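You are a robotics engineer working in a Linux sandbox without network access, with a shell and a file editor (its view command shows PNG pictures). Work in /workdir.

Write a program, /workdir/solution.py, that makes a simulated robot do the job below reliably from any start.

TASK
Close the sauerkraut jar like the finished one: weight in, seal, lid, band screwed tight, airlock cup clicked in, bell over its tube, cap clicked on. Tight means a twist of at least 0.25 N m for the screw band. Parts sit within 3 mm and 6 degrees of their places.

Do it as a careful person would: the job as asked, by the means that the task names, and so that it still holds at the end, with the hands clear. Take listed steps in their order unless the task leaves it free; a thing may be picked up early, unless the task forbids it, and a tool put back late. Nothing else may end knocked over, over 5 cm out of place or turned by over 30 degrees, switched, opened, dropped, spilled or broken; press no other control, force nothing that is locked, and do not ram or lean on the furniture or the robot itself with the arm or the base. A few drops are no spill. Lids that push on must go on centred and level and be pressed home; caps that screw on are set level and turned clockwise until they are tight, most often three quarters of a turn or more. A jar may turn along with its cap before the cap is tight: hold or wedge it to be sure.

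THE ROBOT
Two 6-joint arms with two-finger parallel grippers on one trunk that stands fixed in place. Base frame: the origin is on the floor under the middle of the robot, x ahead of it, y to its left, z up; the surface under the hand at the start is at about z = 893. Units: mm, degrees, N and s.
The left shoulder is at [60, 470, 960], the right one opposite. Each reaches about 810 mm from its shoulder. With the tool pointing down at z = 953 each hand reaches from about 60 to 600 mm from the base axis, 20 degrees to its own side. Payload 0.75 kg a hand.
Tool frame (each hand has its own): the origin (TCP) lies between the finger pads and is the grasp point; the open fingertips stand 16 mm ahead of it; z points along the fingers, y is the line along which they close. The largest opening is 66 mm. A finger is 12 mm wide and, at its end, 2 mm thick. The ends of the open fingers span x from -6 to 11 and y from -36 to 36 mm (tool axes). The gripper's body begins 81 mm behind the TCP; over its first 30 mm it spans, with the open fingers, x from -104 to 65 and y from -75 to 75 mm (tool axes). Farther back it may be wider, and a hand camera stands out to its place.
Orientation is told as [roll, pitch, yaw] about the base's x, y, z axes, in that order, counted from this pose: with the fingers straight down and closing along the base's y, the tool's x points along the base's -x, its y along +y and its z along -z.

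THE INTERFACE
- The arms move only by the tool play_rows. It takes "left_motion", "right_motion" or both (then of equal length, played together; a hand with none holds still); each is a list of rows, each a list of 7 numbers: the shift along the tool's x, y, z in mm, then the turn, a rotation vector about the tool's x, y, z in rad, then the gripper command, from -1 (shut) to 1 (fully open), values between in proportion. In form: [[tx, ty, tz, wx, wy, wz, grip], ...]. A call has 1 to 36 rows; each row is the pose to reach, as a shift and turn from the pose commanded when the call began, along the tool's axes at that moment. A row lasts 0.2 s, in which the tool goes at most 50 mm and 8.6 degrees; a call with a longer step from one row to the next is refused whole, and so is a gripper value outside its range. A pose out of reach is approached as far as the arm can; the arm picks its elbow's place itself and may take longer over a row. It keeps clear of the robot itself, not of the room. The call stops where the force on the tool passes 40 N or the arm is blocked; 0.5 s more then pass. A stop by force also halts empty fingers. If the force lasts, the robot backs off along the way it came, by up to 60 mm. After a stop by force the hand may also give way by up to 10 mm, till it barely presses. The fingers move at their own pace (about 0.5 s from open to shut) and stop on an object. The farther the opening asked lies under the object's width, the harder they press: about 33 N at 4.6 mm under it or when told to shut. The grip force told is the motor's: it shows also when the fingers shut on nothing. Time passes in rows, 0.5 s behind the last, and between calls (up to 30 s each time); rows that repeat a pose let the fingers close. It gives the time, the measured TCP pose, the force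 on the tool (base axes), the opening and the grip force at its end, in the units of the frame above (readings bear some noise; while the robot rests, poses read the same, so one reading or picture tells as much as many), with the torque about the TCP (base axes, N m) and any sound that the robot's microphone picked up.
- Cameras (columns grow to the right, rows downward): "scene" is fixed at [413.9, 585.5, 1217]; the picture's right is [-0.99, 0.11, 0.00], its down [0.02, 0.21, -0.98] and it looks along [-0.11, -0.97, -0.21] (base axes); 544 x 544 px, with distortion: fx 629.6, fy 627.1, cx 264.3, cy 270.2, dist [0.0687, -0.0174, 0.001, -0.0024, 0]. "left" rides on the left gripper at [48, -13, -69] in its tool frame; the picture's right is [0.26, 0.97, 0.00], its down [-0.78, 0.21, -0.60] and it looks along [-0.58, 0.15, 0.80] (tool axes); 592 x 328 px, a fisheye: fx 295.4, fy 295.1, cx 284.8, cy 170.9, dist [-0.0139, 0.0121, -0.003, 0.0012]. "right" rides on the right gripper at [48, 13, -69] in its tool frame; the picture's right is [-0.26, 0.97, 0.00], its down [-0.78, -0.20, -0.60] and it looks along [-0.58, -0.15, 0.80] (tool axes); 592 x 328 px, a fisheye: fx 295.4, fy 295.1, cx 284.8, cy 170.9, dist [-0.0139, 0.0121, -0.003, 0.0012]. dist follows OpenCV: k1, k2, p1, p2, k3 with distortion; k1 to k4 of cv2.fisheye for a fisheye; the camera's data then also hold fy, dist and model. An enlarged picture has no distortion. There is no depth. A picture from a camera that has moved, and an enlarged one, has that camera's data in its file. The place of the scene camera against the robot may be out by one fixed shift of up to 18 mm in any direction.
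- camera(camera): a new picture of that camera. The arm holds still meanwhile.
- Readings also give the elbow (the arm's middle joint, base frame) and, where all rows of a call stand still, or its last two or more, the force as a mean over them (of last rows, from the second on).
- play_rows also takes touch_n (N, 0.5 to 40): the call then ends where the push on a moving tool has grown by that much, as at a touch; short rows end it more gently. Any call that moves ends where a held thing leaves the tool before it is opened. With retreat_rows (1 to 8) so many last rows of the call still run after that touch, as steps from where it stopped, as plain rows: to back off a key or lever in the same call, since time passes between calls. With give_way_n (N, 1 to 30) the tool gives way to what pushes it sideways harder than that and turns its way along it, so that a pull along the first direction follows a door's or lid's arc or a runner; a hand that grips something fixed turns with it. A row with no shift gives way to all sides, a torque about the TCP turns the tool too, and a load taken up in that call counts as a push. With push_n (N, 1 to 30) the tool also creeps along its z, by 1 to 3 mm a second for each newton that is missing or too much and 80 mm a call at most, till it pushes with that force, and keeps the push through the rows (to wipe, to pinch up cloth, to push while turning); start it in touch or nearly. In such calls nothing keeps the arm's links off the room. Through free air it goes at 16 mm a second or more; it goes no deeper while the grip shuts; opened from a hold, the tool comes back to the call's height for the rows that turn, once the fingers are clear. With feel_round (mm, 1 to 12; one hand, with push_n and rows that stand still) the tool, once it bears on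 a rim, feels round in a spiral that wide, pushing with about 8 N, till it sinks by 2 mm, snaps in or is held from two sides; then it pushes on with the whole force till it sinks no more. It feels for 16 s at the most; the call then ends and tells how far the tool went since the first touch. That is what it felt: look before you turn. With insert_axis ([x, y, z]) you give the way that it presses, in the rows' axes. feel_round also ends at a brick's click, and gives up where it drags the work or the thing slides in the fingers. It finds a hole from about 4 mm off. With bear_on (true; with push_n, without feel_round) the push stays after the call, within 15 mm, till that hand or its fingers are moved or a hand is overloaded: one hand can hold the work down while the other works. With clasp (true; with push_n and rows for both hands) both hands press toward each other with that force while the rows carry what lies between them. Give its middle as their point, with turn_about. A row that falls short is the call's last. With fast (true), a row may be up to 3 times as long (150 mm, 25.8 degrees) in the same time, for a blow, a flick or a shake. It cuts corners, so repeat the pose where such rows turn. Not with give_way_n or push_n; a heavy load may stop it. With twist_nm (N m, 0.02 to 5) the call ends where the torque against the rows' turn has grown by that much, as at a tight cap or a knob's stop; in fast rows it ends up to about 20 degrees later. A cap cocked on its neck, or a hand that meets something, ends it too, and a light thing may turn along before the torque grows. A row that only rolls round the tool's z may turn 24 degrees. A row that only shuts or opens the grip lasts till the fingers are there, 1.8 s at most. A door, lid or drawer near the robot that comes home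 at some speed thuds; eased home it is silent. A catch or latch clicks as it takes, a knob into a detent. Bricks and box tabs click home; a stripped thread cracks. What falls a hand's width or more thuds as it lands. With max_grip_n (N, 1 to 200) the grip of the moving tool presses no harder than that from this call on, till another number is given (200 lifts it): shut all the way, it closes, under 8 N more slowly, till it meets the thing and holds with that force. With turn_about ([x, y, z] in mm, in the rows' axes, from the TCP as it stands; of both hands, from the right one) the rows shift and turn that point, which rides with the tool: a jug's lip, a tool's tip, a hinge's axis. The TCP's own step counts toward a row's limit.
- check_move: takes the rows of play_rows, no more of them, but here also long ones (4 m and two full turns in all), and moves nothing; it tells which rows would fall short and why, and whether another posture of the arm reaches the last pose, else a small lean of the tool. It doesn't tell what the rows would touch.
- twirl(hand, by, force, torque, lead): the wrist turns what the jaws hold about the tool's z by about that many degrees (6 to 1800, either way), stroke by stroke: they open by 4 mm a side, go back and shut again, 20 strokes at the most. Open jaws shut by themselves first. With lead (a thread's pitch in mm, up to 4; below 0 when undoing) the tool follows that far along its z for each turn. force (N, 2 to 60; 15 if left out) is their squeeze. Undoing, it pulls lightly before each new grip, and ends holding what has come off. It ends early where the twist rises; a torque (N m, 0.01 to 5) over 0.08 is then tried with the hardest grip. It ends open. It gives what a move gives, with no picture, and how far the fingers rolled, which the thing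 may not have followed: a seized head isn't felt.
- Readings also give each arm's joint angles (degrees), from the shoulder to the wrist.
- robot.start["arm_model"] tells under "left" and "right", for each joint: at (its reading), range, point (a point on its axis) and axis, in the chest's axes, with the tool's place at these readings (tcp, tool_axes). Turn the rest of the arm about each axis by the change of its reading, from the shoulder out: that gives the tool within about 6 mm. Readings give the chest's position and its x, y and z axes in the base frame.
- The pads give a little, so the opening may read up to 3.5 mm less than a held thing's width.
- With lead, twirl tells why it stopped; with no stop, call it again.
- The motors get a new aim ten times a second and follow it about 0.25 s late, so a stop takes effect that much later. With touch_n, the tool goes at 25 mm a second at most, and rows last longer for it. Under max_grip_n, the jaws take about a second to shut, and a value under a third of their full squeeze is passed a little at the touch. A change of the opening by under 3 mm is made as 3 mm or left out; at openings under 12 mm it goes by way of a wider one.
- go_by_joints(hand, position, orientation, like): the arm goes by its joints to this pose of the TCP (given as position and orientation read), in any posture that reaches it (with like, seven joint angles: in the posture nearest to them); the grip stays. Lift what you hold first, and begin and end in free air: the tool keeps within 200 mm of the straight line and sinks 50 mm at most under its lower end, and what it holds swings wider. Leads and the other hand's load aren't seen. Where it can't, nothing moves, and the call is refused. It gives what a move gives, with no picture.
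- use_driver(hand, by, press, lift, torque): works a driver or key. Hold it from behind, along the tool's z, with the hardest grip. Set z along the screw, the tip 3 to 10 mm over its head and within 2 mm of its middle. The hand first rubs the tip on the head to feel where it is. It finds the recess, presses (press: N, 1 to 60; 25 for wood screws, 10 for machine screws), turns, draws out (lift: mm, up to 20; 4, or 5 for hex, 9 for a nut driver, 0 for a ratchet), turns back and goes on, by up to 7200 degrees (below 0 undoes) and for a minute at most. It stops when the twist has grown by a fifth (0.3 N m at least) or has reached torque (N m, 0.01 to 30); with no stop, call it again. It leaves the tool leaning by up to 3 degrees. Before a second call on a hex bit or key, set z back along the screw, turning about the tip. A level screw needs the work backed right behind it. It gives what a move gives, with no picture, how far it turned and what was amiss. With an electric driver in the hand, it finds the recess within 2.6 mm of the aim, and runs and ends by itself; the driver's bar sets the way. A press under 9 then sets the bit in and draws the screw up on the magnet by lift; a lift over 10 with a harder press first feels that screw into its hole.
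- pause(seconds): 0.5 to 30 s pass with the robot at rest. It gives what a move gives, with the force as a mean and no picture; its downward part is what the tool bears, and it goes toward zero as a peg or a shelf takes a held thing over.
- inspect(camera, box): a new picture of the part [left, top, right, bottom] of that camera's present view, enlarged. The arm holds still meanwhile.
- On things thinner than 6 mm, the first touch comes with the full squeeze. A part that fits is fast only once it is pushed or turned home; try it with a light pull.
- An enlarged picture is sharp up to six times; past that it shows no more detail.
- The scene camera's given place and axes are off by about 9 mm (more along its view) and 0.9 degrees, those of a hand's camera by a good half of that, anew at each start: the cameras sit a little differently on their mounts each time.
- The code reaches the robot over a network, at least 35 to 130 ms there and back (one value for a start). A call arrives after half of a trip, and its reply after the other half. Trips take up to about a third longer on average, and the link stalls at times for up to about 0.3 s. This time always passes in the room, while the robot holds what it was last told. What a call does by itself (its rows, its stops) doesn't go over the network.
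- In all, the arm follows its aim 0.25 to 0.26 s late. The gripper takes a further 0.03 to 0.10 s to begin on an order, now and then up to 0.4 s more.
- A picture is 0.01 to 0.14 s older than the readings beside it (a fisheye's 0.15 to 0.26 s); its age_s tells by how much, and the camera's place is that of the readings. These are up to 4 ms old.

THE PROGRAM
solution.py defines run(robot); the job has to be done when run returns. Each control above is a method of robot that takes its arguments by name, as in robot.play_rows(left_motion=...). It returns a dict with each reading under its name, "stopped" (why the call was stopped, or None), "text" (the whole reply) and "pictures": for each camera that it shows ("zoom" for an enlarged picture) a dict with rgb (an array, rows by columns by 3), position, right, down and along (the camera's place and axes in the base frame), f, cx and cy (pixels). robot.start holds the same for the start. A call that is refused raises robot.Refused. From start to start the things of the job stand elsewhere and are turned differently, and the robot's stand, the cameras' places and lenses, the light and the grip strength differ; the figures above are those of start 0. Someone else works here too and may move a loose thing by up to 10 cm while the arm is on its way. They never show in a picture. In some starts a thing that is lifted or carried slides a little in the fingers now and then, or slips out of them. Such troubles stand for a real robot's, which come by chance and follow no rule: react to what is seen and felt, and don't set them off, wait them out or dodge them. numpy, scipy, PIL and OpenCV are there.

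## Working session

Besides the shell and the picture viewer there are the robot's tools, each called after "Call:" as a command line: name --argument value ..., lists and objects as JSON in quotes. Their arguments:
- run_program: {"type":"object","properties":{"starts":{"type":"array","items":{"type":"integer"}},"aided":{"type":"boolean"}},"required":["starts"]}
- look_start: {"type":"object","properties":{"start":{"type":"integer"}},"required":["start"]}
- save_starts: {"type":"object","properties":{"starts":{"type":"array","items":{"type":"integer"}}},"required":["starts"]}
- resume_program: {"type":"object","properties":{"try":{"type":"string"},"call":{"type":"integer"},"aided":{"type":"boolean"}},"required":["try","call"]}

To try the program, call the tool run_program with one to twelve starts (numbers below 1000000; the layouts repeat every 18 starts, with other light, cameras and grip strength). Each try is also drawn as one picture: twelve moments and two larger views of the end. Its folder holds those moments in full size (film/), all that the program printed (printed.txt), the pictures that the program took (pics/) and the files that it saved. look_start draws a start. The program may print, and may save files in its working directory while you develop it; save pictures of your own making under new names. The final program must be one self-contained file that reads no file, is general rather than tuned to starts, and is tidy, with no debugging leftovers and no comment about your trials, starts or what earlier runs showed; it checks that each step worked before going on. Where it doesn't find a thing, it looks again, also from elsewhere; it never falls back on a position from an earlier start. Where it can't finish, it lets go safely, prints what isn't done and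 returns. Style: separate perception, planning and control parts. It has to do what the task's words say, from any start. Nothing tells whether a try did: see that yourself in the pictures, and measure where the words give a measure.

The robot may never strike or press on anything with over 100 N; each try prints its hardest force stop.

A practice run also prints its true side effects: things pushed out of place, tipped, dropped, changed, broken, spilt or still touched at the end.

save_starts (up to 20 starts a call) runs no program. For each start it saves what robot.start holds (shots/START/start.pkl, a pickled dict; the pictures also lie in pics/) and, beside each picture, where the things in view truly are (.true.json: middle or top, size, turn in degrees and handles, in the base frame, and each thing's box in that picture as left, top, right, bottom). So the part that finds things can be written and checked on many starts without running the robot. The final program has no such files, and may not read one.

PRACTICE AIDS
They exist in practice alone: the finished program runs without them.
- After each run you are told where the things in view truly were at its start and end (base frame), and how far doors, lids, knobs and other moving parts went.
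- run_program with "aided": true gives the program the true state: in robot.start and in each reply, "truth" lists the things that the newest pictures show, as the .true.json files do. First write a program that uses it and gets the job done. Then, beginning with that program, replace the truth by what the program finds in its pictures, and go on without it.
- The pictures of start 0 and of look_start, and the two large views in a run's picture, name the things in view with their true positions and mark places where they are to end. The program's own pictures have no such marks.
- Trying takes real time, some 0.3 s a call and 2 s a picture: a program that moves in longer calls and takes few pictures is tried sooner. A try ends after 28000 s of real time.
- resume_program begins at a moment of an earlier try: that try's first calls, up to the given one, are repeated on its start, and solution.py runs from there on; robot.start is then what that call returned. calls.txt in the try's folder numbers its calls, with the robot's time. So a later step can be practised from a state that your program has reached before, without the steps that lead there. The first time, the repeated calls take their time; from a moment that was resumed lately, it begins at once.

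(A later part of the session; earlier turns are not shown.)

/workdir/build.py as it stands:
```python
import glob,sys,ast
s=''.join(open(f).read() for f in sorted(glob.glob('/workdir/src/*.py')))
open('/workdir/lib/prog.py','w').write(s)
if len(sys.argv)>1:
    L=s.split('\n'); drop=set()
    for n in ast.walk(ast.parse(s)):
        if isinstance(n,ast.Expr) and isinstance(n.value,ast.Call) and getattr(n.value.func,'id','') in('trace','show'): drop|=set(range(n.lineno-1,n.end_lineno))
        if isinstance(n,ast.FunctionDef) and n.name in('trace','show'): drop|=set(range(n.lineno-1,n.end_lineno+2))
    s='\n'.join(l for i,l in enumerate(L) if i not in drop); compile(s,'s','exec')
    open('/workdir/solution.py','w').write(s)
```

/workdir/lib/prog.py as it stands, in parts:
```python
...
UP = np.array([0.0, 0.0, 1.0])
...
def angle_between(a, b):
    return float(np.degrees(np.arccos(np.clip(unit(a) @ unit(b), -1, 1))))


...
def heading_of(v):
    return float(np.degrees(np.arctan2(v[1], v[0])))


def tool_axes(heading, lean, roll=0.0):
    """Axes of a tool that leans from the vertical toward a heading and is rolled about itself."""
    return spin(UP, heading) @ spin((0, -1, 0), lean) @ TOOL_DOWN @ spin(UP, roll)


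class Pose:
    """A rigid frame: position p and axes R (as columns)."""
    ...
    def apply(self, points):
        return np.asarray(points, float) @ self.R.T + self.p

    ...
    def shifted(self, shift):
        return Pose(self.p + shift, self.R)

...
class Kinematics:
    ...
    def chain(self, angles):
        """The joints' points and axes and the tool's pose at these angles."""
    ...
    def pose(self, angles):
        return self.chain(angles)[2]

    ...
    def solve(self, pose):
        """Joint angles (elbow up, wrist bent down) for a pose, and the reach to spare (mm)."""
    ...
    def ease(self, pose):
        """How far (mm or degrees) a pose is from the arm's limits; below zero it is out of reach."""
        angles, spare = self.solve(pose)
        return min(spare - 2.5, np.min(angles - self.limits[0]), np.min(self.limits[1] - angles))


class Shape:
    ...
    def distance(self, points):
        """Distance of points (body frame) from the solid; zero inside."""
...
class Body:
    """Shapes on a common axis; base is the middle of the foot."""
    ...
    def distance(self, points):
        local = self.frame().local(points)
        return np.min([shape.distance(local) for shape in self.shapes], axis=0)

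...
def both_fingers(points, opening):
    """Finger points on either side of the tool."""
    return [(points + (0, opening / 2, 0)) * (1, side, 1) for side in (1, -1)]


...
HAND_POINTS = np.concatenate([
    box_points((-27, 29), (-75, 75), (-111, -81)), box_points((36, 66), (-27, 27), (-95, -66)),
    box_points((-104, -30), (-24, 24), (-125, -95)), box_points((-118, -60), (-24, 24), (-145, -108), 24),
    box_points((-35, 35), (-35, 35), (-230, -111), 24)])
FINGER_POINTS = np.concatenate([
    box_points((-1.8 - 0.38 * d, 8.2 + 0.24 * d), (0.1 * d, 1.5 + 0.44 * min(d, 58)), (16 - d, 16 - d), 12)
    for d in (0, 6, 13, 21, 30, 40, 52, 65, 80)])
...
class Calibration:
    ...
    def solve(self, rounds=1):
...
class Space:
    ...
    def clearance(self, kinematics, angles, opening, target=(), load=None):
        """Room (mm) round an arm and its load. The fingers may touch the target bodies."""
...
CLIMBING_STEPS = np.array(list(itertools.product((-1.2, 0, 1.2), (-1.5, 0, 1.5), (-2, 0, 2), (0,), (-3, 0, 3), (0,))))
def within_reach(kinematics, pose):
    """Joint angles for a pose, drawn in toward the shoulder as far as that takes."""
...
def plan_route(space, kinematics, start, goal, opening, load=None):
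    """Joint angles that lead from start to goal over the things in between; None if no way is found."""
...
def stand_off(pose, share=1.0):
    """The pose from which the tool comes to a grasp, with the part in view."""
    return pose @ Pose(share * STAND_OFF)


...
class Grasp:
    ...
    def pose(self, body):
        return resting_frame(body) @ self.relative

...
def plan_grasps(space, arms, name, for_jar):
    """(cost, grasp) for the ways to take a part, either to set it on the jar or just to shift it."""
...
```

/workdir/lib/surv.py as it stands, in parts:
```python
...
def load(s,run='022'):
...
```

```bash
cd /workdir && sed -n 330,589p src/d_planning.py
```

```text
    while height > lowest and jar.distance(load_pose(load, axes, jar.point(height - 0.5)).apply(fingers)).min() > 1.5:
        height -= 0.5
    return height


# Ways onto the jar, as steps: the shift toward the part's low edge, its height over the jar's top, and its tilt.
STRAIGHT_IN = ((0, 3, 0),)
# Band and cap have little play. The low edge is hooked over the rim below, which centres the part as it swings level.
HOOKED_IN = {"band": ((3.5, -7, 7), (3.5, -13.5, 7), (-1.5, -15, 6), (-1.5, -18, 3), (0, -21, 0)),
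             "cap": ((6, 3, 14), (6, 1, 14), (-2.5, 0, 12), (-2.5, -3, 6), (-1, -6, 1))}
AIM_SHIFTS = (0, -1.5, 1.5, -3, 3)


def plan_entry(space, arm, axes, jar, height, misses):
    """Poses that lead the load from just over the jar down to a height; None if the arm can't take them.

    After misses (how far off it went), the aim is shifted along the line of sight, where pictures tell least."""
    found, hinge = [], unit(axes[:, 1] * (1, 1, 0))
    ahead = np.cross(hinge, UP)
    centre = jar.base + (AIM_SHIFTS[len(misses) % len(AIM_SHIFTS)] * np.sign(misses[0] @ ahead) * ahead if misses else 0)
    for side in (1, -1) if arm.held in HOOKED_IN else (1,):
        poses = []
        for shift, over, tilt in (*HOOKED_IN.get(arm.held, STRAIGHT_IN), (0, height - jar.height, 0)):
            foot = centre + (jar.height + over) * UP + side * shift * ahead
            poses.append(load_pose(arm.load, axes, foot).turned(spin(hinge, side * tilt), foot))
        found.append((posture_cost(space, arm.kinematics, [poses[0], poses[-1]], arm.width, ("jar",), arm.load), poses))
    found = cheapest(found)
    return found[len(misses) % len(found)][1] if found else None


class Grasp:
    """A way to take a part, kept in the part's resting frame."""

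    def __init__(self, arm, hold, body, pose):
        self.arm, self.hold, self.body, self.relative = arm, hold, body, resting_frame(body).inverse() @ pose

    def pose(self, body):
        return resting_frame(body) @ self.relative

    def skew(self, load):
        """How far (degrees) the part has turned in the fingers."""
        return angle_between(self.pose(self.body).R @ load.axis, self.body.axis)


def grasp_cost(space, kinematics, pose, hold, name):
    poses, target = [pose, stand_off(pose), stand_off(pose, CLOSE_OFF), lifted(kinematics, pose, 20)], (name,)
    openings = [hold.opening, FULL_OPENING, max(hold.opening, CLOSE_OPENING), hold.width]
    if pose.p[2] > space.scene.table + 80:
        fingers, target = pose.apply(np.concatenate(both_fingers(FINGER_POINTS, hold.opening))), (name, "jar")
        if space.bodies["jar"].distance(fingers).min() < 0.5:
            return np.inf
    return posture_cost(space, kinematics, poses, openings, target)


def onward_cost(space, arm, load, axes, opening):
    """The cost of setting a load on the jar. The tilt of a clear one can't be told if the camera sees it end-on."""
    slant = angle_between(load.axis, load.middle() - arm.camera.mount.p)
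    end_on = max(45 - min(slant, 180 - slant), 0) * load.shapes[0].clear
    return next((cost + 0.8 * end_on for cost, _ in plan_settings(space, arm.kinematics, load, axes, opening)), np.inf)


def holds_for(name, body, for_jar):
    """The holds that suit a part as it rests."""
    if body.upside_down():
        return [] if for_jar else [TIPPING_HOLDS[name]]
    setting, shifting = (LYING_HOLDS, LYING_SHIFTING_HOLDS) if body.lies() else (STANDING_HOLDS, SHIFTING_HOLDS)
    return [setting[name]] + ([] if for_jar else shifting.get(name, []))


def plan_grasps(space, arms, name, for_jar):
    """(cost, grasp) for the ways to take a part, either to set it on the jar or just to shift it."""
    body, found = space.bodies[name], []
    for arm, hold in itertools.product(arms, holds_for(name, body, for_jar)):
        kinematics = arm.kinematics
        for group in grasp_groups(body, hold, heading_of(body.base - kinematics.shoulder)):
            cost, pose = best_of(group, functools.partial(grasp_cost, space, kinematics, hold=hold, name=name))
            if pose:
                if for_jar:
                    cost += onward_cost(space, arm, body.carried(pose.inverse()), pose.R, hold.opening)
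                found.append((cost, Grasp(arm, hold, body, pose)))
    return cheapest(found)


def spread_out(spots, costs, count, apart):
    """The indices of the cheapest spots that lie some way apart."""
    taken = []
    for k in np.argsort(costs):
        if len(taken) < count and all(np.linalg.norm(spots[k] - spots[other]) > apart for other in taken):
            taken.append(k)
    return taken


def plan_landings(space, name, grasp):
    """(cost, body, pose) for handy places on the table where a part taken with this grasp can be put down.

    A part that was upside down is laid on its side."""
    body, kinematics, found = at_rest(grasp.body, space.scene.table), grasp.arm.kinematics, []
    tool = grasp.pose(body)
    if body.upside_down():
        tipping = Pose().turned(shortest_turn(tool.R[:, 2] * (1, 1, 0), -UP), body.middle()).shifted((body.radius - body.height / 2) * UP)
        body, tool = body.carried(tipping), tipping @ tool
    spots, room = space.spots(footprint(body) + 16, (name,))
    costs = (0.3 * np.maximum(75 - room, 0) + 0.01 * np.linalg.norm(spots - body.base, axis=1)
             + 0.08 * np.abs(np.linalg.norm((spots - kinematics.shoulder)[:, :2], axis=1) - 450))
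    for k in spread_out(spots, costs, 10, 35):
        outward = heading_of(spots[k] - kinematics.shoulder) - heading_of(body.base - kinematics.shoulder)
        options = []
        for swing in range(-180, 180, 30):
            move = Pose().turned(spin(UP, outward + swing), body.middle()).shifted((spots[k] - body.middle()) * (1, 1, 0))
            there, pose = body.carried(move), move @ tool
            cost = costs[k] + grasp_cost(space, kinematics, pose, grasp.hold, name) + 0.01 * abs(swing)
            if body.lies():
                cost += 0.08 * angle_between(there.axis, (kinematics.shoulder - spots[k]) * (1, 1, 0))
            options.append((cost, there, pose))
        found += cheapest(options)[:1 + body.lies()]
    return cheapest(found)


def plan_rest(space, arm, pose):
    """The tool's pose near this one that has the load just over the table, as level as the arm can hold it there."""
    held, table = arm.load.carried(pose), space.scene.table
    righting = turn_of(shortest_turn(held.axis, at_rest(held, table).axis))
    for share in (1, 0.7, 0.4, 0):
        rest = pose.turned(turn(share * righting), held.middle())
        rest = rest.shifted((table + 0.5 - arm.load.carried(rest).hull(24)[:, 2].min()) * UP)
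        if np.isfinite(posture_cost(space, arm.kinematics, [rest], arm.width, (arm.held,))):
            break
    return rest


def plan_stagings(space, arms, name):
    """(cost, grasp, pose) for shifting a part to a place from which it can be taken to the jar."""
    found = []
    for taking, grasp in plan_grasps(space, arms, name, False)[:4]:
        for landing, there, pose in plan_landings(space, name, grasp)[:4]:
            with space.supposing(**{name: there}):
                onward = plan_grasps(space, arms, name, True)
            if onward:
                found.append((taking + 0.3 * landing + onward[0][0], grasp, pose))
                if onward[0][0] < 14:
                    return cheapest(found)
    return cheapest(found)


# ---------------------------------------------------------------- screwing and pressing

NECK_HEIGHT = 98.0
NECK_HOLD = Hold(54.0, 200, [NECK_HEIGHT], ())
# Leans and rolls of a hand that takes the jar by its neck: those that fit under a band, and steeper ones.
SIDE_GRIPS, STEEP_GRIPS = ((90, 0), (84, 0), (72, 180)), ((72, 0), (60, 0))
TURNING_HEIGHT = 20.0
ROLL_LIMIT = 160.0
CARRY_HEIGHTS = (6.0, 55.0)
# The space that the turning hand sweeps over the jar: radius, from height, to height.
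SWEEP = ((46, 150, 199), (82, 199, 228), (121, 228, 400))


def turning_pose(kinematics, jar, foot):
    """The tool upright over the jar, rolled back for a stroke, to hold the band with its foot at this height."""
    return Pose(jar.point(foot + TURNING_HEIGHT), tool_axes(heading_of(jar.base - kinematics.shoulder), 0, -ROLL_LIMIT))


def turning_cost(kinematics, jar):
    """The turning hand has to stand upright over the jar, which it can do only near its own shoulder."""
    ease = kinematics.ease(turning_pose(kinematics, jar, RESTS["band"] + 35))
    return max(9 - ease, 0) if ease > 2 else np.inf


def holding_pose(jar, axes):
    return Pose(jar.point(NECK_HEIGHT) - axes @ PAD, axes)


def cylinder(base, radius, low, high, axis=UP):
    return Body([Shape([(0, low), (radius, low), (radius, high), (0, high)], "glass")], base, axis)


def plan_neck_grips(space, kinematics, grips):
    """(cost, pose) for taking the jar by its neck."""
    jar, found = space.bodies["jar"], []
    for (lean, roll), swing in itertools.product(grips, range(-45, 46, 15)):
        pose = holding_pose(jar, tool_axes(heading_of(jar.base - kinematics.shoulder) + swing, lean, roll))
        cost = posture_cost(space, kinematics, [pose, stand_off(pose)], FULL_OPENING, ("jar",))
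        found.append((cost + 0.05 * abs(swing) + 0.1 * (90 - lean) + roll / 12, pose))
    return cheapest(found)


def plan_screwing(space, arms):
    """(cost, turner, holder, the holder's axes) for screwing the band on with the jar where it stands."""
    jar, found = space.bodies["jar"], []
    with space.supposing(**{"sweep %d" % k: cylinder(jar.base, *size) for k, size in enumerate(SWEEP)}):
        for turner, holder in (arms, arms[::-1]):
            turning = turning_cost(turner.kinematics, jar)
            if np.isfinite(turning):
                found += [(turning + cost, turner, holder, pose.R) for cost, pose in plan_neck_grips(space, holder.kinematics, SIDE_GRIPS)]
    return cheapest(found)


def plan_carrying(space, takings, there):
    """(cost, arm, axes, goal, height) for carrying the jar to a place, after one of these (cost, arm, pose) takings."""
    jar, found = space.bodies["jar"], []
    for (cost, arm, start), height in itertools.product(takings, CARRY_HEIGHTS):
        shoulder, load = arm.kinematics.shoulder, jar.carried(start.inverse())
        goal = holding_pose(there, spin(UP, heading_of(there.base - shoulder) - heading_of(jar.base - shoulder)) @ start.R)
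        way = [start.toward(goal, share).shifted(height * UP) for share in np.linspace(0, 1, 9)]
        with space.supposing(jar=cylinder(-UP, 1, 0, 1)):
            cost += posture_cost(space, arm.kinematics, [goal, stand_off(goal)], FULL_OPENING, ("jar",))
            if np.isfinite(cost):
                cost += posture_cost(space, arm.kinematics, way, NECK_HOLD.width, ("jar",), load)
        found.append((cost + 0.8 * height, arm, start.R, goal, height))
    return cheapest(found)


def plan_jar_move(space, arms, worth):
    """(arm, axes, goal, height) for carrying the jar to a better place for screwing the band on.

    None if there is no such move that costs less than it is worth."""
    jar, banded, found = space.bodies["jar"], "band" in space.scene.fitted, []
    worth = min(worth, next((cost for cost, *_ in plan_screwing(space, arms)), np.inf) - 20 * banded)
    takings = [(cost, arm, pose) for arm in arms
               for cost, pose in plan_neck_grips(space, arm.kinematics, SIDE_GRIPS + (() if banded else STEEP_GRIPS))[:3]]
    spots, room = space.spots(jar.radius + 10, ("jar",))
    for turner in arms:
        costs = 8 + 0.08 * np.linalg.norm(spots - jar.base, axis=1) + 0.3 * np.maximum(65 - room, 0)
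        ranks = costs + [turning_cost(turner.kinematics, Body(jar.shapes, spot)) for spot in spots]
        for k in spread_out(spots, ranks, 8, 18):
            there = Body(jar.shapes, spots[k])
            with space.supposing(jar=there):
                cost = costs[k] + next((cost for cost, *_ in plan_screwing(space, arms)), np.inf)
            if cost < worth:
                found += [(cost + 0.5 * carrying, move) for carrying, *move in plan_carrying(space, takings, there)[:1]]
    usual = hindrance(space, arms, jar.base) if found else 0
    return best_of(found, lambda move: max(hindrance(space, arms, move[2].apply(PAD) - NECK_HEIGHT * UP) - usual, 0), worth)[1]


def hindrance(space, arms, place):
    """What it costs to take the loose parts, one after another, with the jar growing at this place."""
    total, gone, height = 0.0, {}, space.bodies["jar"].height
    for name in (name for name in SEATS if name in space.bodies):
        with space.supposing(jar=cylinder(place, space.bodies["jar"].radius, 0, height), **gone):
            total += 0.5 * next((min(cost, 60) for cost, _ in plan_grasps(space, arms, name, False)), 100)
        gone[name], height = None, max(height, RESTS[name] + space.bodies[name].height)
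    return total


# Where the fingertips press on a part: the height over its foot, and how far apart they are.
PRESSES = {"seal": (9.5, 44.0), "lid": (8.0, 40.0), "cup": (52.5, 0.0), "cap": (12.0, 0.0)}


def pressing_pose(axes, point):
    return Pose(point - axes @ lowest_tip(axes), axes)


def plan_pressing(space, arms):
    """(cost, arm, axes) for pressing down on the middle of the jar's top with the shut fingertips."""
    jar, found = space.bodies["jar"], []
    for arm, lean in itertools.product(arms, range(12, 37, 3)):
        axes = tool_axes(heading_of(jar.base - arm.kinematics.shoulder), lean)
        poses = [pressing_pose(axes, jar.point(jar.height + gap)) for gap in (-15, 22)]
        found.append((lean + posture_cost(space, arm.kinematics, poses, FULL_OPENING, ("jar",)), arm, axes))
    return cheapest(found)
```

```bash
cd /workdir && cat dev.sh; cat lib/rec.py | head -50; cat runs/064_start128/printed.txt; grep -n "" runs/064_start128/calls.txt | tail -5
```

```text
#!/bin/bash
# dev.sh [ckpath first last] | dev.sh - first last
cd /workdir; python3 build.py
if [ -z "$1" ] || [ "$1" = "-" ]; then ck=None; else ck="'$1'"; fi
cat > solution.py <<EOT
import sys
sys.path.insert(0,'/workdir/lib')
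from exp import main
def run(robot): main(robot,$ck,${2:-0},${3:-99})
EOT
import pickle,time,numpy as np,cv2
class Rec:
    """dev wrapper: logs calls"""
    def __init__(s,robot):
        s.r=robot; s.start=robot.start; s.Refused=robot.Refused; s.log=[('start',{},robot.start)]; s.truth={}; s.base=0; s.f=open('out.txt','w'); s.note(robot.start); s.t0=time.time(); s.first=True
    def note(s,r):
        for t in r.get('truth',[]) or []: s.truth[t['name']]=t
    def __getattr__(s,name):
        if name.startswith('__'): raise AttributeError(name)
        def f(**kw):
            t=time.time(); r=getattr(s.r,name)(**kw); r['wall']=(t,time.time()); s.note(r)
            q=dict(r)
            if q.get('pictures'): q['pictures']={k:{**p,'rgb':None,'jpg':cv2.imencode('.jpg',np.asarray(p['rgb'],np.uint8),[1,97,cv2.IMWRITE_JPEG_SAMPLING_FACTOR,cv2.IMWRITE_JPEG_SAMPLING_FACTOR_444])[1]} for k,p in q['pictures'].items()}
            s.log.append((name,kw,q))
            o=[l for l in r['text'].split('\n') if l.startswith(('heard',))]
            if o or r['stopped']: s.p('EVENT',name,o,r['stopped'])
            return r
        return f
    def p(s,*a):
        print(f'[{len(s.log)-1+s.base}]',*[np.round(x,2) if isinstance(x,(np.ndarray,float,np.floating)) else x for x in a],file=s.f,flush=True)
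    def save(s): pickle.dump(s.log,open('log.pkl','wb'))
np.set_printoptions(suppress=True,linewidth=170)
lid on: the lid does not go down
lid on: the lid does not lie in its place
band screwed tight: the band has been moved
The jar is closed.
622:622 982.9 s play_rows
623:623 984.2 s play_rows
624:624 986.2 s play_rows
625:625 987.6 s play_rows
626:626 991.4 s play_rows
```

```bash
cd /workdir && ./dev.sh && cat solution.py
```

```text
import sys
sys.path.insert(0,'/workdir/lib')
from exp import main
def run(robot): main(robot,None,0,99)
```

Call:
run_program --starts '[129,128]' --aided true

```text
start 129: the program ran to its end; ended at 666 s after 436 calls; force stops 0; side effects: none; picture: runs/065_start129/film.png
truly, at the start (base frame, mm): sauerkraut jar middle [422.0, 113.0, 955.0], turned -100.0 degrees; pickle weight middle [326.0, 250.0, 906.0], turned -129.0 degrees; jar seal middle [331.0, 138.0, 898.0], turned -113.0 degrees; airlock lid middle [383.0, -54.0, 904.0], turned -52.0 degrees; airlock bell middle [478.0, -59.0, 908.0], turned 94.0 degrees; screw band middle [441.0, 209.0, 902.0], turned -158.0 degrees; airlock cup middle [660.0, 183.0, 910.0], turned -98.0 degrees; dust cap middle [427.0, 27.0, 899.0], turned 156.0 degrees; waffle iron lid middle [470.0, -248.0, 982.0], turned to -0.0 degrees (shut 0.0, open 100.0); airlock stand middle [532.0, 210.0, 903.0], turned -180.0 degrees; waffle iron middle [470.0, -265.0, 929.0], turned -180.0 degrees; finished kraut jar middle [620.0, 70.0, 992.0], turned -135.0 degrees; vacuum pump knob middle [700.0, -340.0, 1099.0], slid to -0.0 (shut 0.0, open 26.0); vacuum canister lid middle [700.0, -333.0, 1042.0], turned to -0.0 degrees (shut 0.0, open 102.0); waffle iron dial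 middle [528.0, -162.0, 929.0], turned to 0.0 degrees (shut 0.0, open 90.0)
truly, at the end (base frame, mm): sauerkraut jar middle [421.0, 115.0, 955.0], turned -107.0 degrees; pickle weight middle [420.0, 113.0, 996.0], turned -142.0 degrees; airlock lid middle [421.0, 114.0, 1026.0], turned -41.0 degrees; airlock bell middle [421.0, 113.0, 1061.0], turned 71.0 degrees; screw band middle [421.0, 115.0, 1016.0], turned 15.0 degrees; airlock cup middle [421.0, 114.0, 1055.0], turned 126.0 degrees; dust cap middle [421.0, 114.0, 1084.0], turned 87.0 degrees; waffle iron lid middle [470.0, -248.0, 982.0], turned to -0.0 degrees (shut 0.0, open 100.0); waffle iron middle [470.0, -265.0, 929.0], turned -180.0 degrees; airlock stand middle [532.0, 210.0, 903.0], turned -180.0 degrees
truly, parts that move: waffle iron lid turns from 0 (shut) to 100 (open) degrees: -0 at the start, -0 to -0 on the way, -0 at the end; vacuum pump knob slides from 0 (shut) to 26 (open) mm: -0 at the start, -0 to -0 on the way, -0 at the end; vacuum canister lid turns from 0 (shut) to 102 (open) degrees: -0 at the start, -0 to -0 on the way, -0 at the end; waffle iron dial turns from 0 (shut) to 90 (open) degrees: 0 at the start, 0 to 0 on the way, 0 at the end; top baking drawer slides from 0 (shut) to 392 (open) mm: 0 at the start, 0 to 0 on the way, 0 at the end; vacuum release button slides from 0 (shut) to 3 (open) mm: -0 at the start, -0 to -0 on the way, -0 at the end; coffee mill crank turns from 0 (shut) to 360 (open) degrees: -0 at the start, -0 to -0 on the way, -0 at the end; second baking drawer slides from 0 (shut) to 392 (open) mm: 0 at the start, 0 to 0 on the way, 0 at the end
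undone []

start 128: the program ran to its end; ended at 798 s after 499 calls; force stops 0; side effects: none; picture: runs/065_start128/film.png
truly, at the start (base frame, mm): sauerkraut jar middle [474.0, 123.0, 955.0], turned -103.0 degrees; pickle weight middle [414.0, 32.0, 906.0], turned 76.0 degrees; jar seal middle [445.0, -48.0, 898.0], turned -55.0 degrees; airlock lid middle [629.0, -13.0, 904.0], turned 102.0 degrees; airlock bell middle [347.0, 107.0, 908.0], turned 0.0 degrees; screw band middle [370.0, 182.0, 902.0], turned -134.0 degrees; airlock cup middle [578.0, 337.0, 910.0], turned -103.0 degrees; dust cap middle [499.0, 21.0, 899.0], turned -137.0 degrees; airlock stand middle [440.0, 242.0, 903.0], turned -135.0 degrees; finished kraut jar middle [601.0, 205.0, 992.0], turned -90.0 degrees
truly, at the end (base frame, mm): sauerkraut jar middle [414.0, 95.0, 955.0], turned -110.0 degrees; pickle weight middle [414.0, 97.0, 996.0], turned 26.0 degrees; jar seal middle [413.0, 95.0, 1016.0], turned -44.0 degrees; airlock lid middle [414.0, 96.0, 1026.0], turned 72.0 degrees; airlock bell middle [413.0, 95.0, 1061.0], turned -40.0 degrees; screw band middle [414.0, 95.0, 1016.0], turned 4.0 degrees; airlock cup middle [414.0, 96.0, 1055.0], turned 78.0 degrees; dust cap middle [414.0, 96.0, 1084.0], turned -161.0 degrees; airlock stand middle [440.0, 242.0, 903.0], turned -135.0 degrees
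truly, parts that move: waffle iron dial turns from 0 (shut) to 90 (open) degrees: 0 at the start, 0 to 0 on the way, 0 at the end; waffle iron lid turns from 0 (shut) to 100 (open) degrees: -0 at the start, -0 to -0 on the way, -0 at the end; top baking drawer slides from 0 (shut) to 392 (open) mm: 0 at the start, 0 to 0 on the way, 0 at the end; vacuum pump knob slides from 0 (shut) to 26 (open) mm: -0 at the start, -0 to -0 on the way, -0 at the end; vacuum canister lid turns from 0 (shut) to 102 (open) degrees: -0 at the start, -0 to -0 on the way, -0 at the end; second baking drawer slides from 0 (shut) to 392 (open) mm: 0 at the start, 0 to 0 on the way, 0 at the end
undone []
```

```bash
cd /workdir && cp cand_064.py solution.py && cat > t_route.py <<'E'
import sys,pickle,time
sys.path.insert(0,'/workdir/lib')
from prog import *
np.set_printoptions(suppress=True,linewidth=170,precision=1)
J,_,T=pickle.load(open('runs/065_start129/ck_7.pkl','rb'))
jar=J.bodies['jar']; print(jar.base,jar.height,{k:b.base for k,b in J.bodies.items()})
off=jar.base[:2]-(421,115)
for dx,dy in ((0,0),(2,2),(-2,-2),(2,-2),(-2,2),(4,0),(0,4),(-4,0),(0,-4)):
    J.bodies['jar']=Body(jar.shapes,np.r_[off+(362+dx,66+dy),jar.base[2]])
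    gs=plan_grasps(J.space,J.arms,'cap',True)
    print(dx,dy,len(gs))
    for c,g in gs[:5]:
        a=g.arm; k=a.kinematics
        home=Pose(k.shoulder + (170, -70 * a.side, 200), tool_axes(-20 * a.side, 0))
        goal=stand_off(g.pose(J.bodies['cap'])); t=time.time()
        r=plan_route(J.space,k,k.solve(home)[0],k.solve(goal)[0],66)
        print('   ',round(c,1),a.hand,goal.p,angle_between(goal.R[:,2],-UP).round(),heading_of(goal.R[:,2]).round(),'room',round(J.space.clearance(k,k.solve(goal)[0],66),1),'route',r and len(r),round(time.time()-t,1))
E
python3 t_route.py
```

```text
[423.8 114.6 892.5] 194.3 {'cap': array([428.4,  26.9, 892.1]), 'stand': array([532.7, 209.6, 892.1]), 'finished jar': array([620.5,  70.9, 892.1]), 'jar': array([423.8, 114.6, 892.5])}
0 0 2Traceback (most recent call last):
  File "/workdir/t_route.py", line 17, in <module>
    print('   ',round(c,1),a.hand,goal.p,angle_between(goal.R[:,2],-UP).round(),heading_of(goal.R[:,2]).round(),'room',round(J.space.clearance(k,k.solve(goal)[0],66),1),'route',r and len(r),round(time.time()-t,1))
                                         ^^^^^^^^^^^^^^^^^^^^^^^^^^^^^^^^^^^^
AttributeError: 'float' object has no attribute 'round'
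```

```bash
cd /workdir && sed -i 's/angle_between(goal.R\[:,2\],-UP).round()/round(angle_between(goal.R[:,2],-UP))/; s/heading_of(goal.R\[:,2\]).round()/round(heading_of(goal.R[:,2]))/' t_route.py && python3 t_route.py
```

```text
[423.8 114.6 892.5] 194.3 {'cap': array([428.4,  26.9, 892.1]), 'stand': array([532.7, 209.6, 892.1]), 'finished jar': array([620.5,  70.9, 892.1]), 'jar': array([423.8, 114.6, 892.5])}
0 0 2
    41.1 right [423.5 -15.3 941.3] 42 83 room 4.3 route None 2.2
    55.2 right [443.5  -8.1 945.4] 36 113 room 6.0 route 22 0.1
2 2 2
    41.2 right [423.5 -15.3 941.3] 42 83 room 4.3 route None 2.3
    57.2 right [443.5  -8.1 945.4] 36 113 room 6.0 route 22 0.1
-2 -2 2
    41.1 right [423.5 -15.3 941.3] 42 83 room 4.3 route None 2.6
    52.4 right [443.5  -8.1 945.4] 36 113 room 6.0 route 22 0.2
2 -2 1
    41.1 right [423.5 -15.3 941.3] 42 83 room 4.3 route None 2.4
-2 2 2
    41.1 right [423.5 -15.3 941.3] 42 83 room 4.3 route None 2.3
    46.9 right [443.5  -8.1 945.4] 36 113 room 6.0 route 22 0.1
4 0 1
    41.1 right [423.5 -15.3 941.3] 42 83 room 4.3 route None 2.3
0 4 2
    41.5 right [423.5 -15.3 941.3] 42 83 room 4.3 route None 2.5
    47.8 right [443.5  -8.1 945.4] 36 113 room 6.0 route 22 0.1
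-4 0 3
    41.1 right [423.5 -15.3 941.3] 42 83 room 4.3 route None 2.2
    46.0 right [443.5  -8.1 945.4] 36 113 room 6.0 route 22 0.1
    64.1 left [448.6  55.6 947.7] 42 -125 room 14.6 route 22 0.1
0 -4 1
    41.1 right [423.5 -15.3 941.3] 42 83 room 4.3 route None 2.5
```

```bash
cd /workdir && cat > t_route2.py <<'E'
import sys,pickle,time
sys.path.insert(0,'/workdir/lib')
from prog import *
np.set_printoptions(suppress=True,linewidth=170,precision=1)
J,_,T=pickle.load(open('runs/065_start129/ck_7.pkl','rb'))
jar=J.bodies['jar']; S=J.space
off=jar.base[:2]-(421,115)
J.bodies['jar']=Body(jar.shapes,np.r_[off+(362,66),jar.base[2]])
c,g=plan_grasps(J.space,J.arms,'cap',True)[0]
a=g.arm;k=a.kinematics
goal=stand_off(g.pose(J.bodies['cap']))
def parts(ang):
    joints,_,tool=k.chain(ang); hand=tool.apply(HAND_POINTS); fore=joints[2]+np.linspace(0,1,10)[:,None]*(joints[4]-joints[2]); front=tool.apply(np.concatenate(both_fingers(FINGER_POINTS,66)))
    d=[S.distance(p[None]) for p in hand]; i=np.argmin(d)
    return tool.p,'hand',round(d[i],1),HAND_POINTS[i],hand[i],'front',round(S.distance(front),1),'fore',round(S.distance(fore)-32,1),'ease',round(k.ease(tool),1)
for h in (0,10,20,30,45,60,90,120): print('up',h,*parts(within_reach(k,goal.shifted(h*UP))))
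for h in (10,20,40,75): print('back',h,*parts(within_reach(k,goal@Pose((0,0,-h)))))
ang=k.solve(goal)[0]
room=lambda x:S.clearance(k,x,66)
for i in range(19):
    ang=max([ang+s for s in CLIMBING_STEPS],key=lambda o:min(room(o),13)+0.2*k.pose(o).p[2] if k.ease(k.pose(o))>0 else -np.inf)
    print('climb',i,*parts(ang))
t=time.time(); [room(ang) for _ in range(200)]; print((time.time()-t)/200)
E
python3 t_route2.py; grep -n "class Kinematics" -A75 src/a_geometry.py
```

```text
up 0 [423.5 -15.3 941.3] hand 4.3 [ 66.  -13.5 -95. ] [ 424.  -128.7  967.8] front 35.2 fore 28.0 ease 30.4
up 10 [423.5 -15.3 951.3] hand -2.5 [ 66. -27. -95.] [ 437.5 -130.3  977.8] front 35.2 fore 28.0 ease 31.6
up 20 [423.5 -15.3 961.3] hand 0.7 [ 66. -27. -95.] [ 437.5 -130.3  987.8] front 35.2 fore 28.0 ease 32.9
up 30 [423.5 -15.3 971.3] hand 5.2 [ 66.  -27.  -80.5] [ 438.6 -120.6  987. ] front 35.2 fore 28.0 ease 34.1
up 45 [423.5 -15.3 986.3] hand 15.4 [ 66. -27. -66.] [ 439.7 -111.   991.2] front 35.2 fore 28.0 ease 36.1
up 60 [ 423.5  -15.3 1001.3] hand 24.8 [ 66. -27. -66.] [ 439.7 -111.  1006.2] front 35.2 fore 28.0 ease 38.2
up 90 [ 423.5  -15.3 1031.3] hand 51.7 [ 66. -27. -66.] [ 439.7 -111.  1036.2] front 35.2 fore 28.0 ease 42.1
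up 120 [ 423.5  -15.3 1061.3] hand 60.0 [ -27.  -75. -111.] [ 491.8  -77.7 1161.9] front 35.2 fore 28.0 ease 42.5
back 10 [422.7 -21.9 948.8] hand -2.5 [ 66. -27. -95.] [ 436.7 -136.9  975.2] front 33.4 fore 28.0 ease 31.1
back 20 [421.9 -28.6 956.2] hand -2.5 [ 66.  -13.5 -95. ] [ 422.5 -142.   982.6] front 26.9 fore 28.0 ease 31.9
back 40 [420.4 -41.9 971.1] hand -2.5 [ 66.  -13.5 -66. ] [ 423.2 -136.   976. ] front 20.0 fore 28.0 ease 33.6
back 75 [417.7 -65.2 997.1] hand 9.7 [ 66. -27. -66.] [ 433.9 -160.8 1002. ] front 27.9 fore 28.0 ease 36.9
climb 0 [429.6   0.3 973.8] hand 12.4 [ 66. -27. -95.] [ 440.4 -116.2  994.2] front 23.8 fore 28.0 ease 27.4
climb 1 [ 453.6   -1.6 1008.4] hand 31.2 [ 66.  -13.5 -80.5] [ 447.1 -106.3 1010.8] front 37.2 fore 28.0 ease 24.4
climb 2 [ 475.9   -6.2 1044.7] hand 51.8 [ 66.   13.5 -66. ] [ 442.9  -92.6 1026.2] front 50.2 fore 28.0 ease 21.4
climb 3 [ 496.   -13.6 1082.7] hand 60.0 [ -27.  -75. -111.] [ 518.2 -108.3 1178.7] front 60.0 fore 28.0 ease 18.4
climb 4 [ 513.8  -23.7 1122. ] hand 60.0 [ -27.  -75. -111.] [ 523.2 -125.1 1213.1] front 60.0 fore 28.0 ease 15.4
climb 5 [ 529.   -36.3 1162.4] hand 60.0 [ -27.  -75. -111.] [ 525.6 -143.4 1247.2] front 60.0 fore 28.0 ease 12.4
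climb 6 [ 541.3  -51.5 1203.4] hand 60.0 [ -27.  -75. -111.] [ 525.5 -163.1 1280.7] front 60.0 fore 28.0 ease 9.4
climb 7 [ 550.5  -69.1 1245. ] hand 60.0 [ -27.  -75. -111.] [ 522.6 -184.1 1313.4] front 60.0 fore 28.0 ease 6.4
climb 8 [ 556.4  -89.  1286.6] hand 60.0 [ -27.  -75. -111.] [ 517.1 -206.  1345.2] front 60.0 fore 28.0 ease 3.4
climb 9 [ 558.8 -110.8 1328. ] hand 60.0 [ -27.  -75. -111.] [ 509.  -228.8 1375.7] front 60.0 fore 28.0 ease 0.4
climb 10 [ 554.6 -128.6 1360.8] hand 60.0 [ -27.  -75. -111.] [ 500.  -246.9 1401.9] front 60.0 fore 28.0 ease 0.4
climb 11 [ 548.3 -147.  1393. ] hand 60.0 [ -27.  -75. -111.] [ 489.2 -265.4 1427.4] front 60.0 fore 28.0 ease 0.4
climb 12 [ 539.8 -165.9 1424.5] hand 60.0 [ -27.  -75. -111.] [ 476.6 -283.9 1452. ] front 60.0 fore 28.0 ease 0.4
climb 13 [ 529.1 -185.1 1455.1] hand 60.0 [ -27.  -75. -111.] [ 462.2 -302.5 1475.6] front 60.0 fore 28.0 ease 0.4
climb 14 [ 516.3 -204.6 1484.7] hand 60.0 [ -27.  -75. -111.] [ 446.  -321.  1498.2] front 60.0 fore 28.0 ease 0.4
climb 15 [ 501.4 -224.2 1513.2] hand 60.0 [ -27.  -75. -111.] [ 428.1 -339.3 1519.6] front 60.0 fore 28.0 ease 0.4
climb 16 [ 484.4 -243.6 1540.6] hand 60.0 [ -27.  -75. -111.] [ 408.6 -357.3 1539.9] front 60.0 fore 28.0 ease 0.4
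climb 17 [ 465.3 -262.9 1566.7] hand 60.0 [ -27.  -75. -111.] [ 387.4 -374.9 1558.9] front 60.0 fore 28.0 ease 0.4
climb 18 [ 444.2 -281.9 1591.5] hand 60.0 [ -27.  -75. -111.] [ 364.6 -391.9 1576.6] front 60.0 fore 28.0 ease 0.4
0.0005216991901397705
109:class Kinematics:
110-    """One arm: waist, shoulder, elbow and a three-joint wrist."""
111-
112-    def __init__(self, start, hand):
113-        model = start["arm_model"][hand]
114-        chest = Pose(start["chest position"], np.array(start["chest axes"]).T)
115-        self.joints = [i for i, (low, high) in enumerate(model["range"]) if high > low]
116-        self.limits = np.array(model["range"], float)[self.joints].T + [[4], [-4]]
117-        self.limits[0, 4] = 12  # a straight wrist can't be steered
118-        self.points = chest.apply(np.array(model["point"])[self.joints])
119-        self.axes = unit(np.array(model["axis"])[self.joints] @ chest.R.T)
120-        self.tool = read_pose(start, hand)
121-        self.points, self.axes, self.tool = self.chain(-np.array(model["at"])[self.joints])
122-        self.shoulder = self.points[1]
123-        self.wrist = self.tool.local(self.points[4])
124-        self.ahead = unit(np.cross(self.axes[1], UP))
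125-        self.aside = np.cross(self.axes[0], self.ahead)
126-        upper, fore = self.points[2] - self.points[1], self.points[4] - self.points[2]
127-        self.lengths = np.linalg.norm(upper), np.linalg.norm(fore)
128-        self.slopes = np.arctan2(upper[2], upper @ self.ahead), np.arctan2(fore[2], fore @ self.ahead)
129-        self.wrist_axes = np.array([np.cross(self.axes[4], self.axes[3]), self.axes[4], self.axes[3]])
130-        self.span = sum(self.lengths)
131-
132-    def chain(self, angles):
133-        """The joints' points and axes and the tool's pose at these angles."""
134-        frame, points, axes = Pose(), [], []
135-        for point, axis, angle in zip(self.points, self.axes, angles):
136-            points.append(frame.apply(point))
137-            axes.append(frame.R @ axis)
138-            R = spin(axis, angle)
139-            frame = frame @ Pose(point - R @ point, R)
140-        return np.array(points), np.array(axes), frame @ self.tool
141-
142-    def pose(self, angles):
143-        return self.chain(angles)[2]
144-
145-    def rates(self, angles, point):
146-        """Shift (mm) of a point of the tool and turn (degrees) of the tool per degree of each joint."""
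147-        points, axes, tool = self.chain(angles)
148-        return np.r_[np.radians(np.cross(axes, tool.apply(point) - points)).T, axes.T]
149-
150-    def solve(self, pose):
151-        """Joint angles (elbow up, wrist bent down) for a pose, and the reach to spare (mm)."""
152-        to_wrist = pose.apply(self.wrist) - self.shoulder
153-        l1, l2 = self.lengths
154-        distance = np.linalg.norm(to_wrist)
155-        d = min(max(distance, 100), self.span - 1e-3)
156-        waist = np.arctan2(self.aside @ to_wrist, self.ahead @ to_wrist)
157-        rise = np.arcsin(to_wrist[2] / distance)
158-        shoulder = self.slopes[0] - rise - np.arccos((l1 * l1 + d * d - l2 * l2) / (2 * l1 * d))
159-        elbow = self.slopes[1] - rise + np.arccos((l2 * l2 + d * d - l1 * l1) / (2 * l2 * d)) - shoulder
160-        rest = (turn(self.axes[0] * waist) @ turn(self.axes[1] * (shoulder + elbow))).T @ pose.R @ self.tool.R.T
161-        m = self.wrist_axes @ rest @ self.wrist_axes.T
162-        wrist = [np.arctan2(m[1, 2], m[0, 2]), np.arccos(min(max(m[2, 2], -1), 1)),
163-                 np.arctan2(m[2, 1], -m[2, 0]) * np.sign(self.axes[5] @ self.axes[3])]
164-        return np.degrees([waist, shoulder, elbow, *wrist]), self.span - distance
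165-
166-    def ease(self, pose):
167-        """How far (mm or degrees) a pose is from the arm's limits; below zero it is out of reach."""
168-        angles, spare = self.solve(pose)
169-        return min(spare - 2.5, np.min(angles - self.limits[0]), np.min(self.limits[1] - angles))
170-
171-
172-class Shape:
173-    """A body of revolution, given by its section: (radius, height) corners, anticlockwise."""
174-
175-    def __init__(self, corners, colours, clear=False):
176-        self.corners = np.array(corners, float)
177-        self.colours = [colours] * len(corners) if isinstance(colours, str) else list(colours)
178-        self.clear = clear
179-        self.ends = np.roll(self.corners, -1, axis=0)
180-        run = self.ends - self.corners
181-        self.normals = unit(np.c_[run[:, 1], -run[:, 0]])
182-
183-    def raised(self, height):
184-        return Shape(self.corners + (0, height), self.colours, self.clear)
```

```bash
cd /workdir && cat ed.py; cat mont.py; ls runs/064_start128/pics/*.png | tail -22; tail -75 runs/064_start128/calls.txt | awk '{printf "%s %s %s | ", $1,$2,$4} END {print ""}'
```

```text
def sub(p,a,b):
    p='/workdir/src/'+p; s=open(p).read(); assert s.count(a)==1,(s.count(a),a); open(p,'w').write(s.replace(a,b))
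def between(p,a,b,new):
    p='/workdir/src/'+p; s=open(p).read(); assert s.count(a)==1,(s.count(a),a); i=s.index(a); j=s.index(b,i+1) if b else len(s); open(p,'w').write(s[:i]+new+s[j:])
import sys,cv2,numpy as np
def mont(ims,out,cols=4,w=None):
    ims=[cv2.imread(f) if isinstance(f,str) else f for f in ims]
    if w: ims=[cv2.resize(i,(w,int(i.shape[0]*w/i.shape[1])),interpolation=cv2.INTER_AREA if w<i.shape[1] else cv2.INTER_CUBIC) for i in ims]
    H=max(i.shape[0] for i in ims); W=max(i.shape[1] for i in ims)
    n=len(ims); rows=(n+cols-1)//cols
    M=np.zeros((rows*H,min(cols,n)*W,3),np.uint8)
    for k,i in enumerate(ims):
        M[k//cols*H:k//cols*H+i.shape[0],k%cols*W:k%cols*W+i.shape[1]]=i
    cv2.imwrite(out,M)
if __name__=='__main__':
    import os
    fs=sys.argv[4:]
    ims=[]
    for f in fs:
        i=cv2.imread(f); cv2.putText(i,os.path.basename(f)[:-4],(4,16),0,0.55,(255,0,255),2); ims.append(i)
    mont(ims,sys.argv[1],int(sys.argv[2]),int(sys.argv[3]) or None)
runs/064_start128/pics/577_zoom.png
runs/064_start128/pics/583_zoom.png
runs/064_start128/pics/588_zoom.png
runs/064_start128/pics/592_zoom.png
runs/064_start128/pics/596_zoom.png
runs/064_start128/pics/598_zoom.png
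runs/064_start128/pics/609_zoom.png
runs/064_start128/pics/611_zoom.png
runs/064_start128/pics/616_zoom.png
runs/064_start128/pics/620_zoom.png
runs/064_start128/pics/622_zoom.png
runs/064_start128/pics/632_zoom.png
runs/064_start128/pics/635_zoom.png
runs/064_start128/pics/637_zoom.png
runs/064_start128/pics/639_zoom.png
runs/064_start128/pics/640_zoom.png
runs/064_start128/pics/647_zoom.png
runs/064_start128/pics/650_zoom.png
runs/064_start128/pics/652_zoom.png
runs/064_start128/pics/656_zoom.png
runs/064_start128/pics/658_zoom.png
runs/064_start128/pics/660_zoom.png
552 876.8 play_rows | 553 878.2 play_rows | 554 879.6 play_rows | 555 881.0 play_rows | 556 882.4 play_rows | 557 883.9 play_rows | 558 885.7 play_rows | 559 885.8 inspect | 560 888.1 play_rows | 561 888.1 inspect | 562 890.2 play_rows | 563 891.6 play_rows | 564 894.2 play_rows | 565 895.8 play_rows | 566 895.9 inspect | 567 901.2 play_rows | 568 902.2 play_rows | 569 909.0 play_rows | 570 909.0 inspect | 571 910.9 play_rows | 572 910.9 inspect | 573 912.1 play_rows | 574 913.5 play_rows | 575 915.6 play_rows | 576 917.0 play_rows | 577 918.4 play_rows | 578 919.8 play_rows | 579 921.3 play_rows | 580 922.8 play_rows | 581 924.6 play_rows | 582 924.7 inspect | 583 928.9 play_rows | 584 929.0 inspect | 585 931.9 play_rows | 586 932.0 inspect | 587 933.7 play_rows | 588 933.8 inspect | 589 934.2 inspect | 590 937.2 play_rows | 591 938.7 play_rows | 592 940.1 play_rows | 593 941.4 play_rows | 594 942.8 play_rows | 595 944.2 play_rows | 596 944.3 inspect | 597 948.2 play_rows | 598 949.6 play_rows | 599 949.7 inspect | 600 951.4 play_rows | 601 951.5 inspect | 602 952.9 play_rows | 603 955.6 play_rows | 604 956.8 play_rows | 605 956.9 inspect | 606 959.2 play_rows | 607 959.3 inspect | 608 961.7 play_rows | 609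 961.8 inspect | 610 963.5 play_rows | 611 964.9 play_rows | 612 966.2 play_rows | 613 967.8 play_rows | 614 969.2 play_rows | 615 972.6 play_rows | 616 974.6 play_rows | 617 976.0 play_rows | 618 977.4 play_rows | 619 978.7 play_rows | 620 980.1 play_rows | 621 981.5 play_rows | 622 982.9 play_rows | 623 984.2 play_rows | 624 986.2 play_rows | 625 987.6 play_rows | 626 991.4 play_rows | 
```

```bash
cd /workdir && python3 mont.py v/m128.png 4 380 $(for n in 588 592 596 598 622 632 637 639 640 650 652 660; do echo runs/064_start128/pics/${n}_zoom.png; done)
```

```text
(no output)
```

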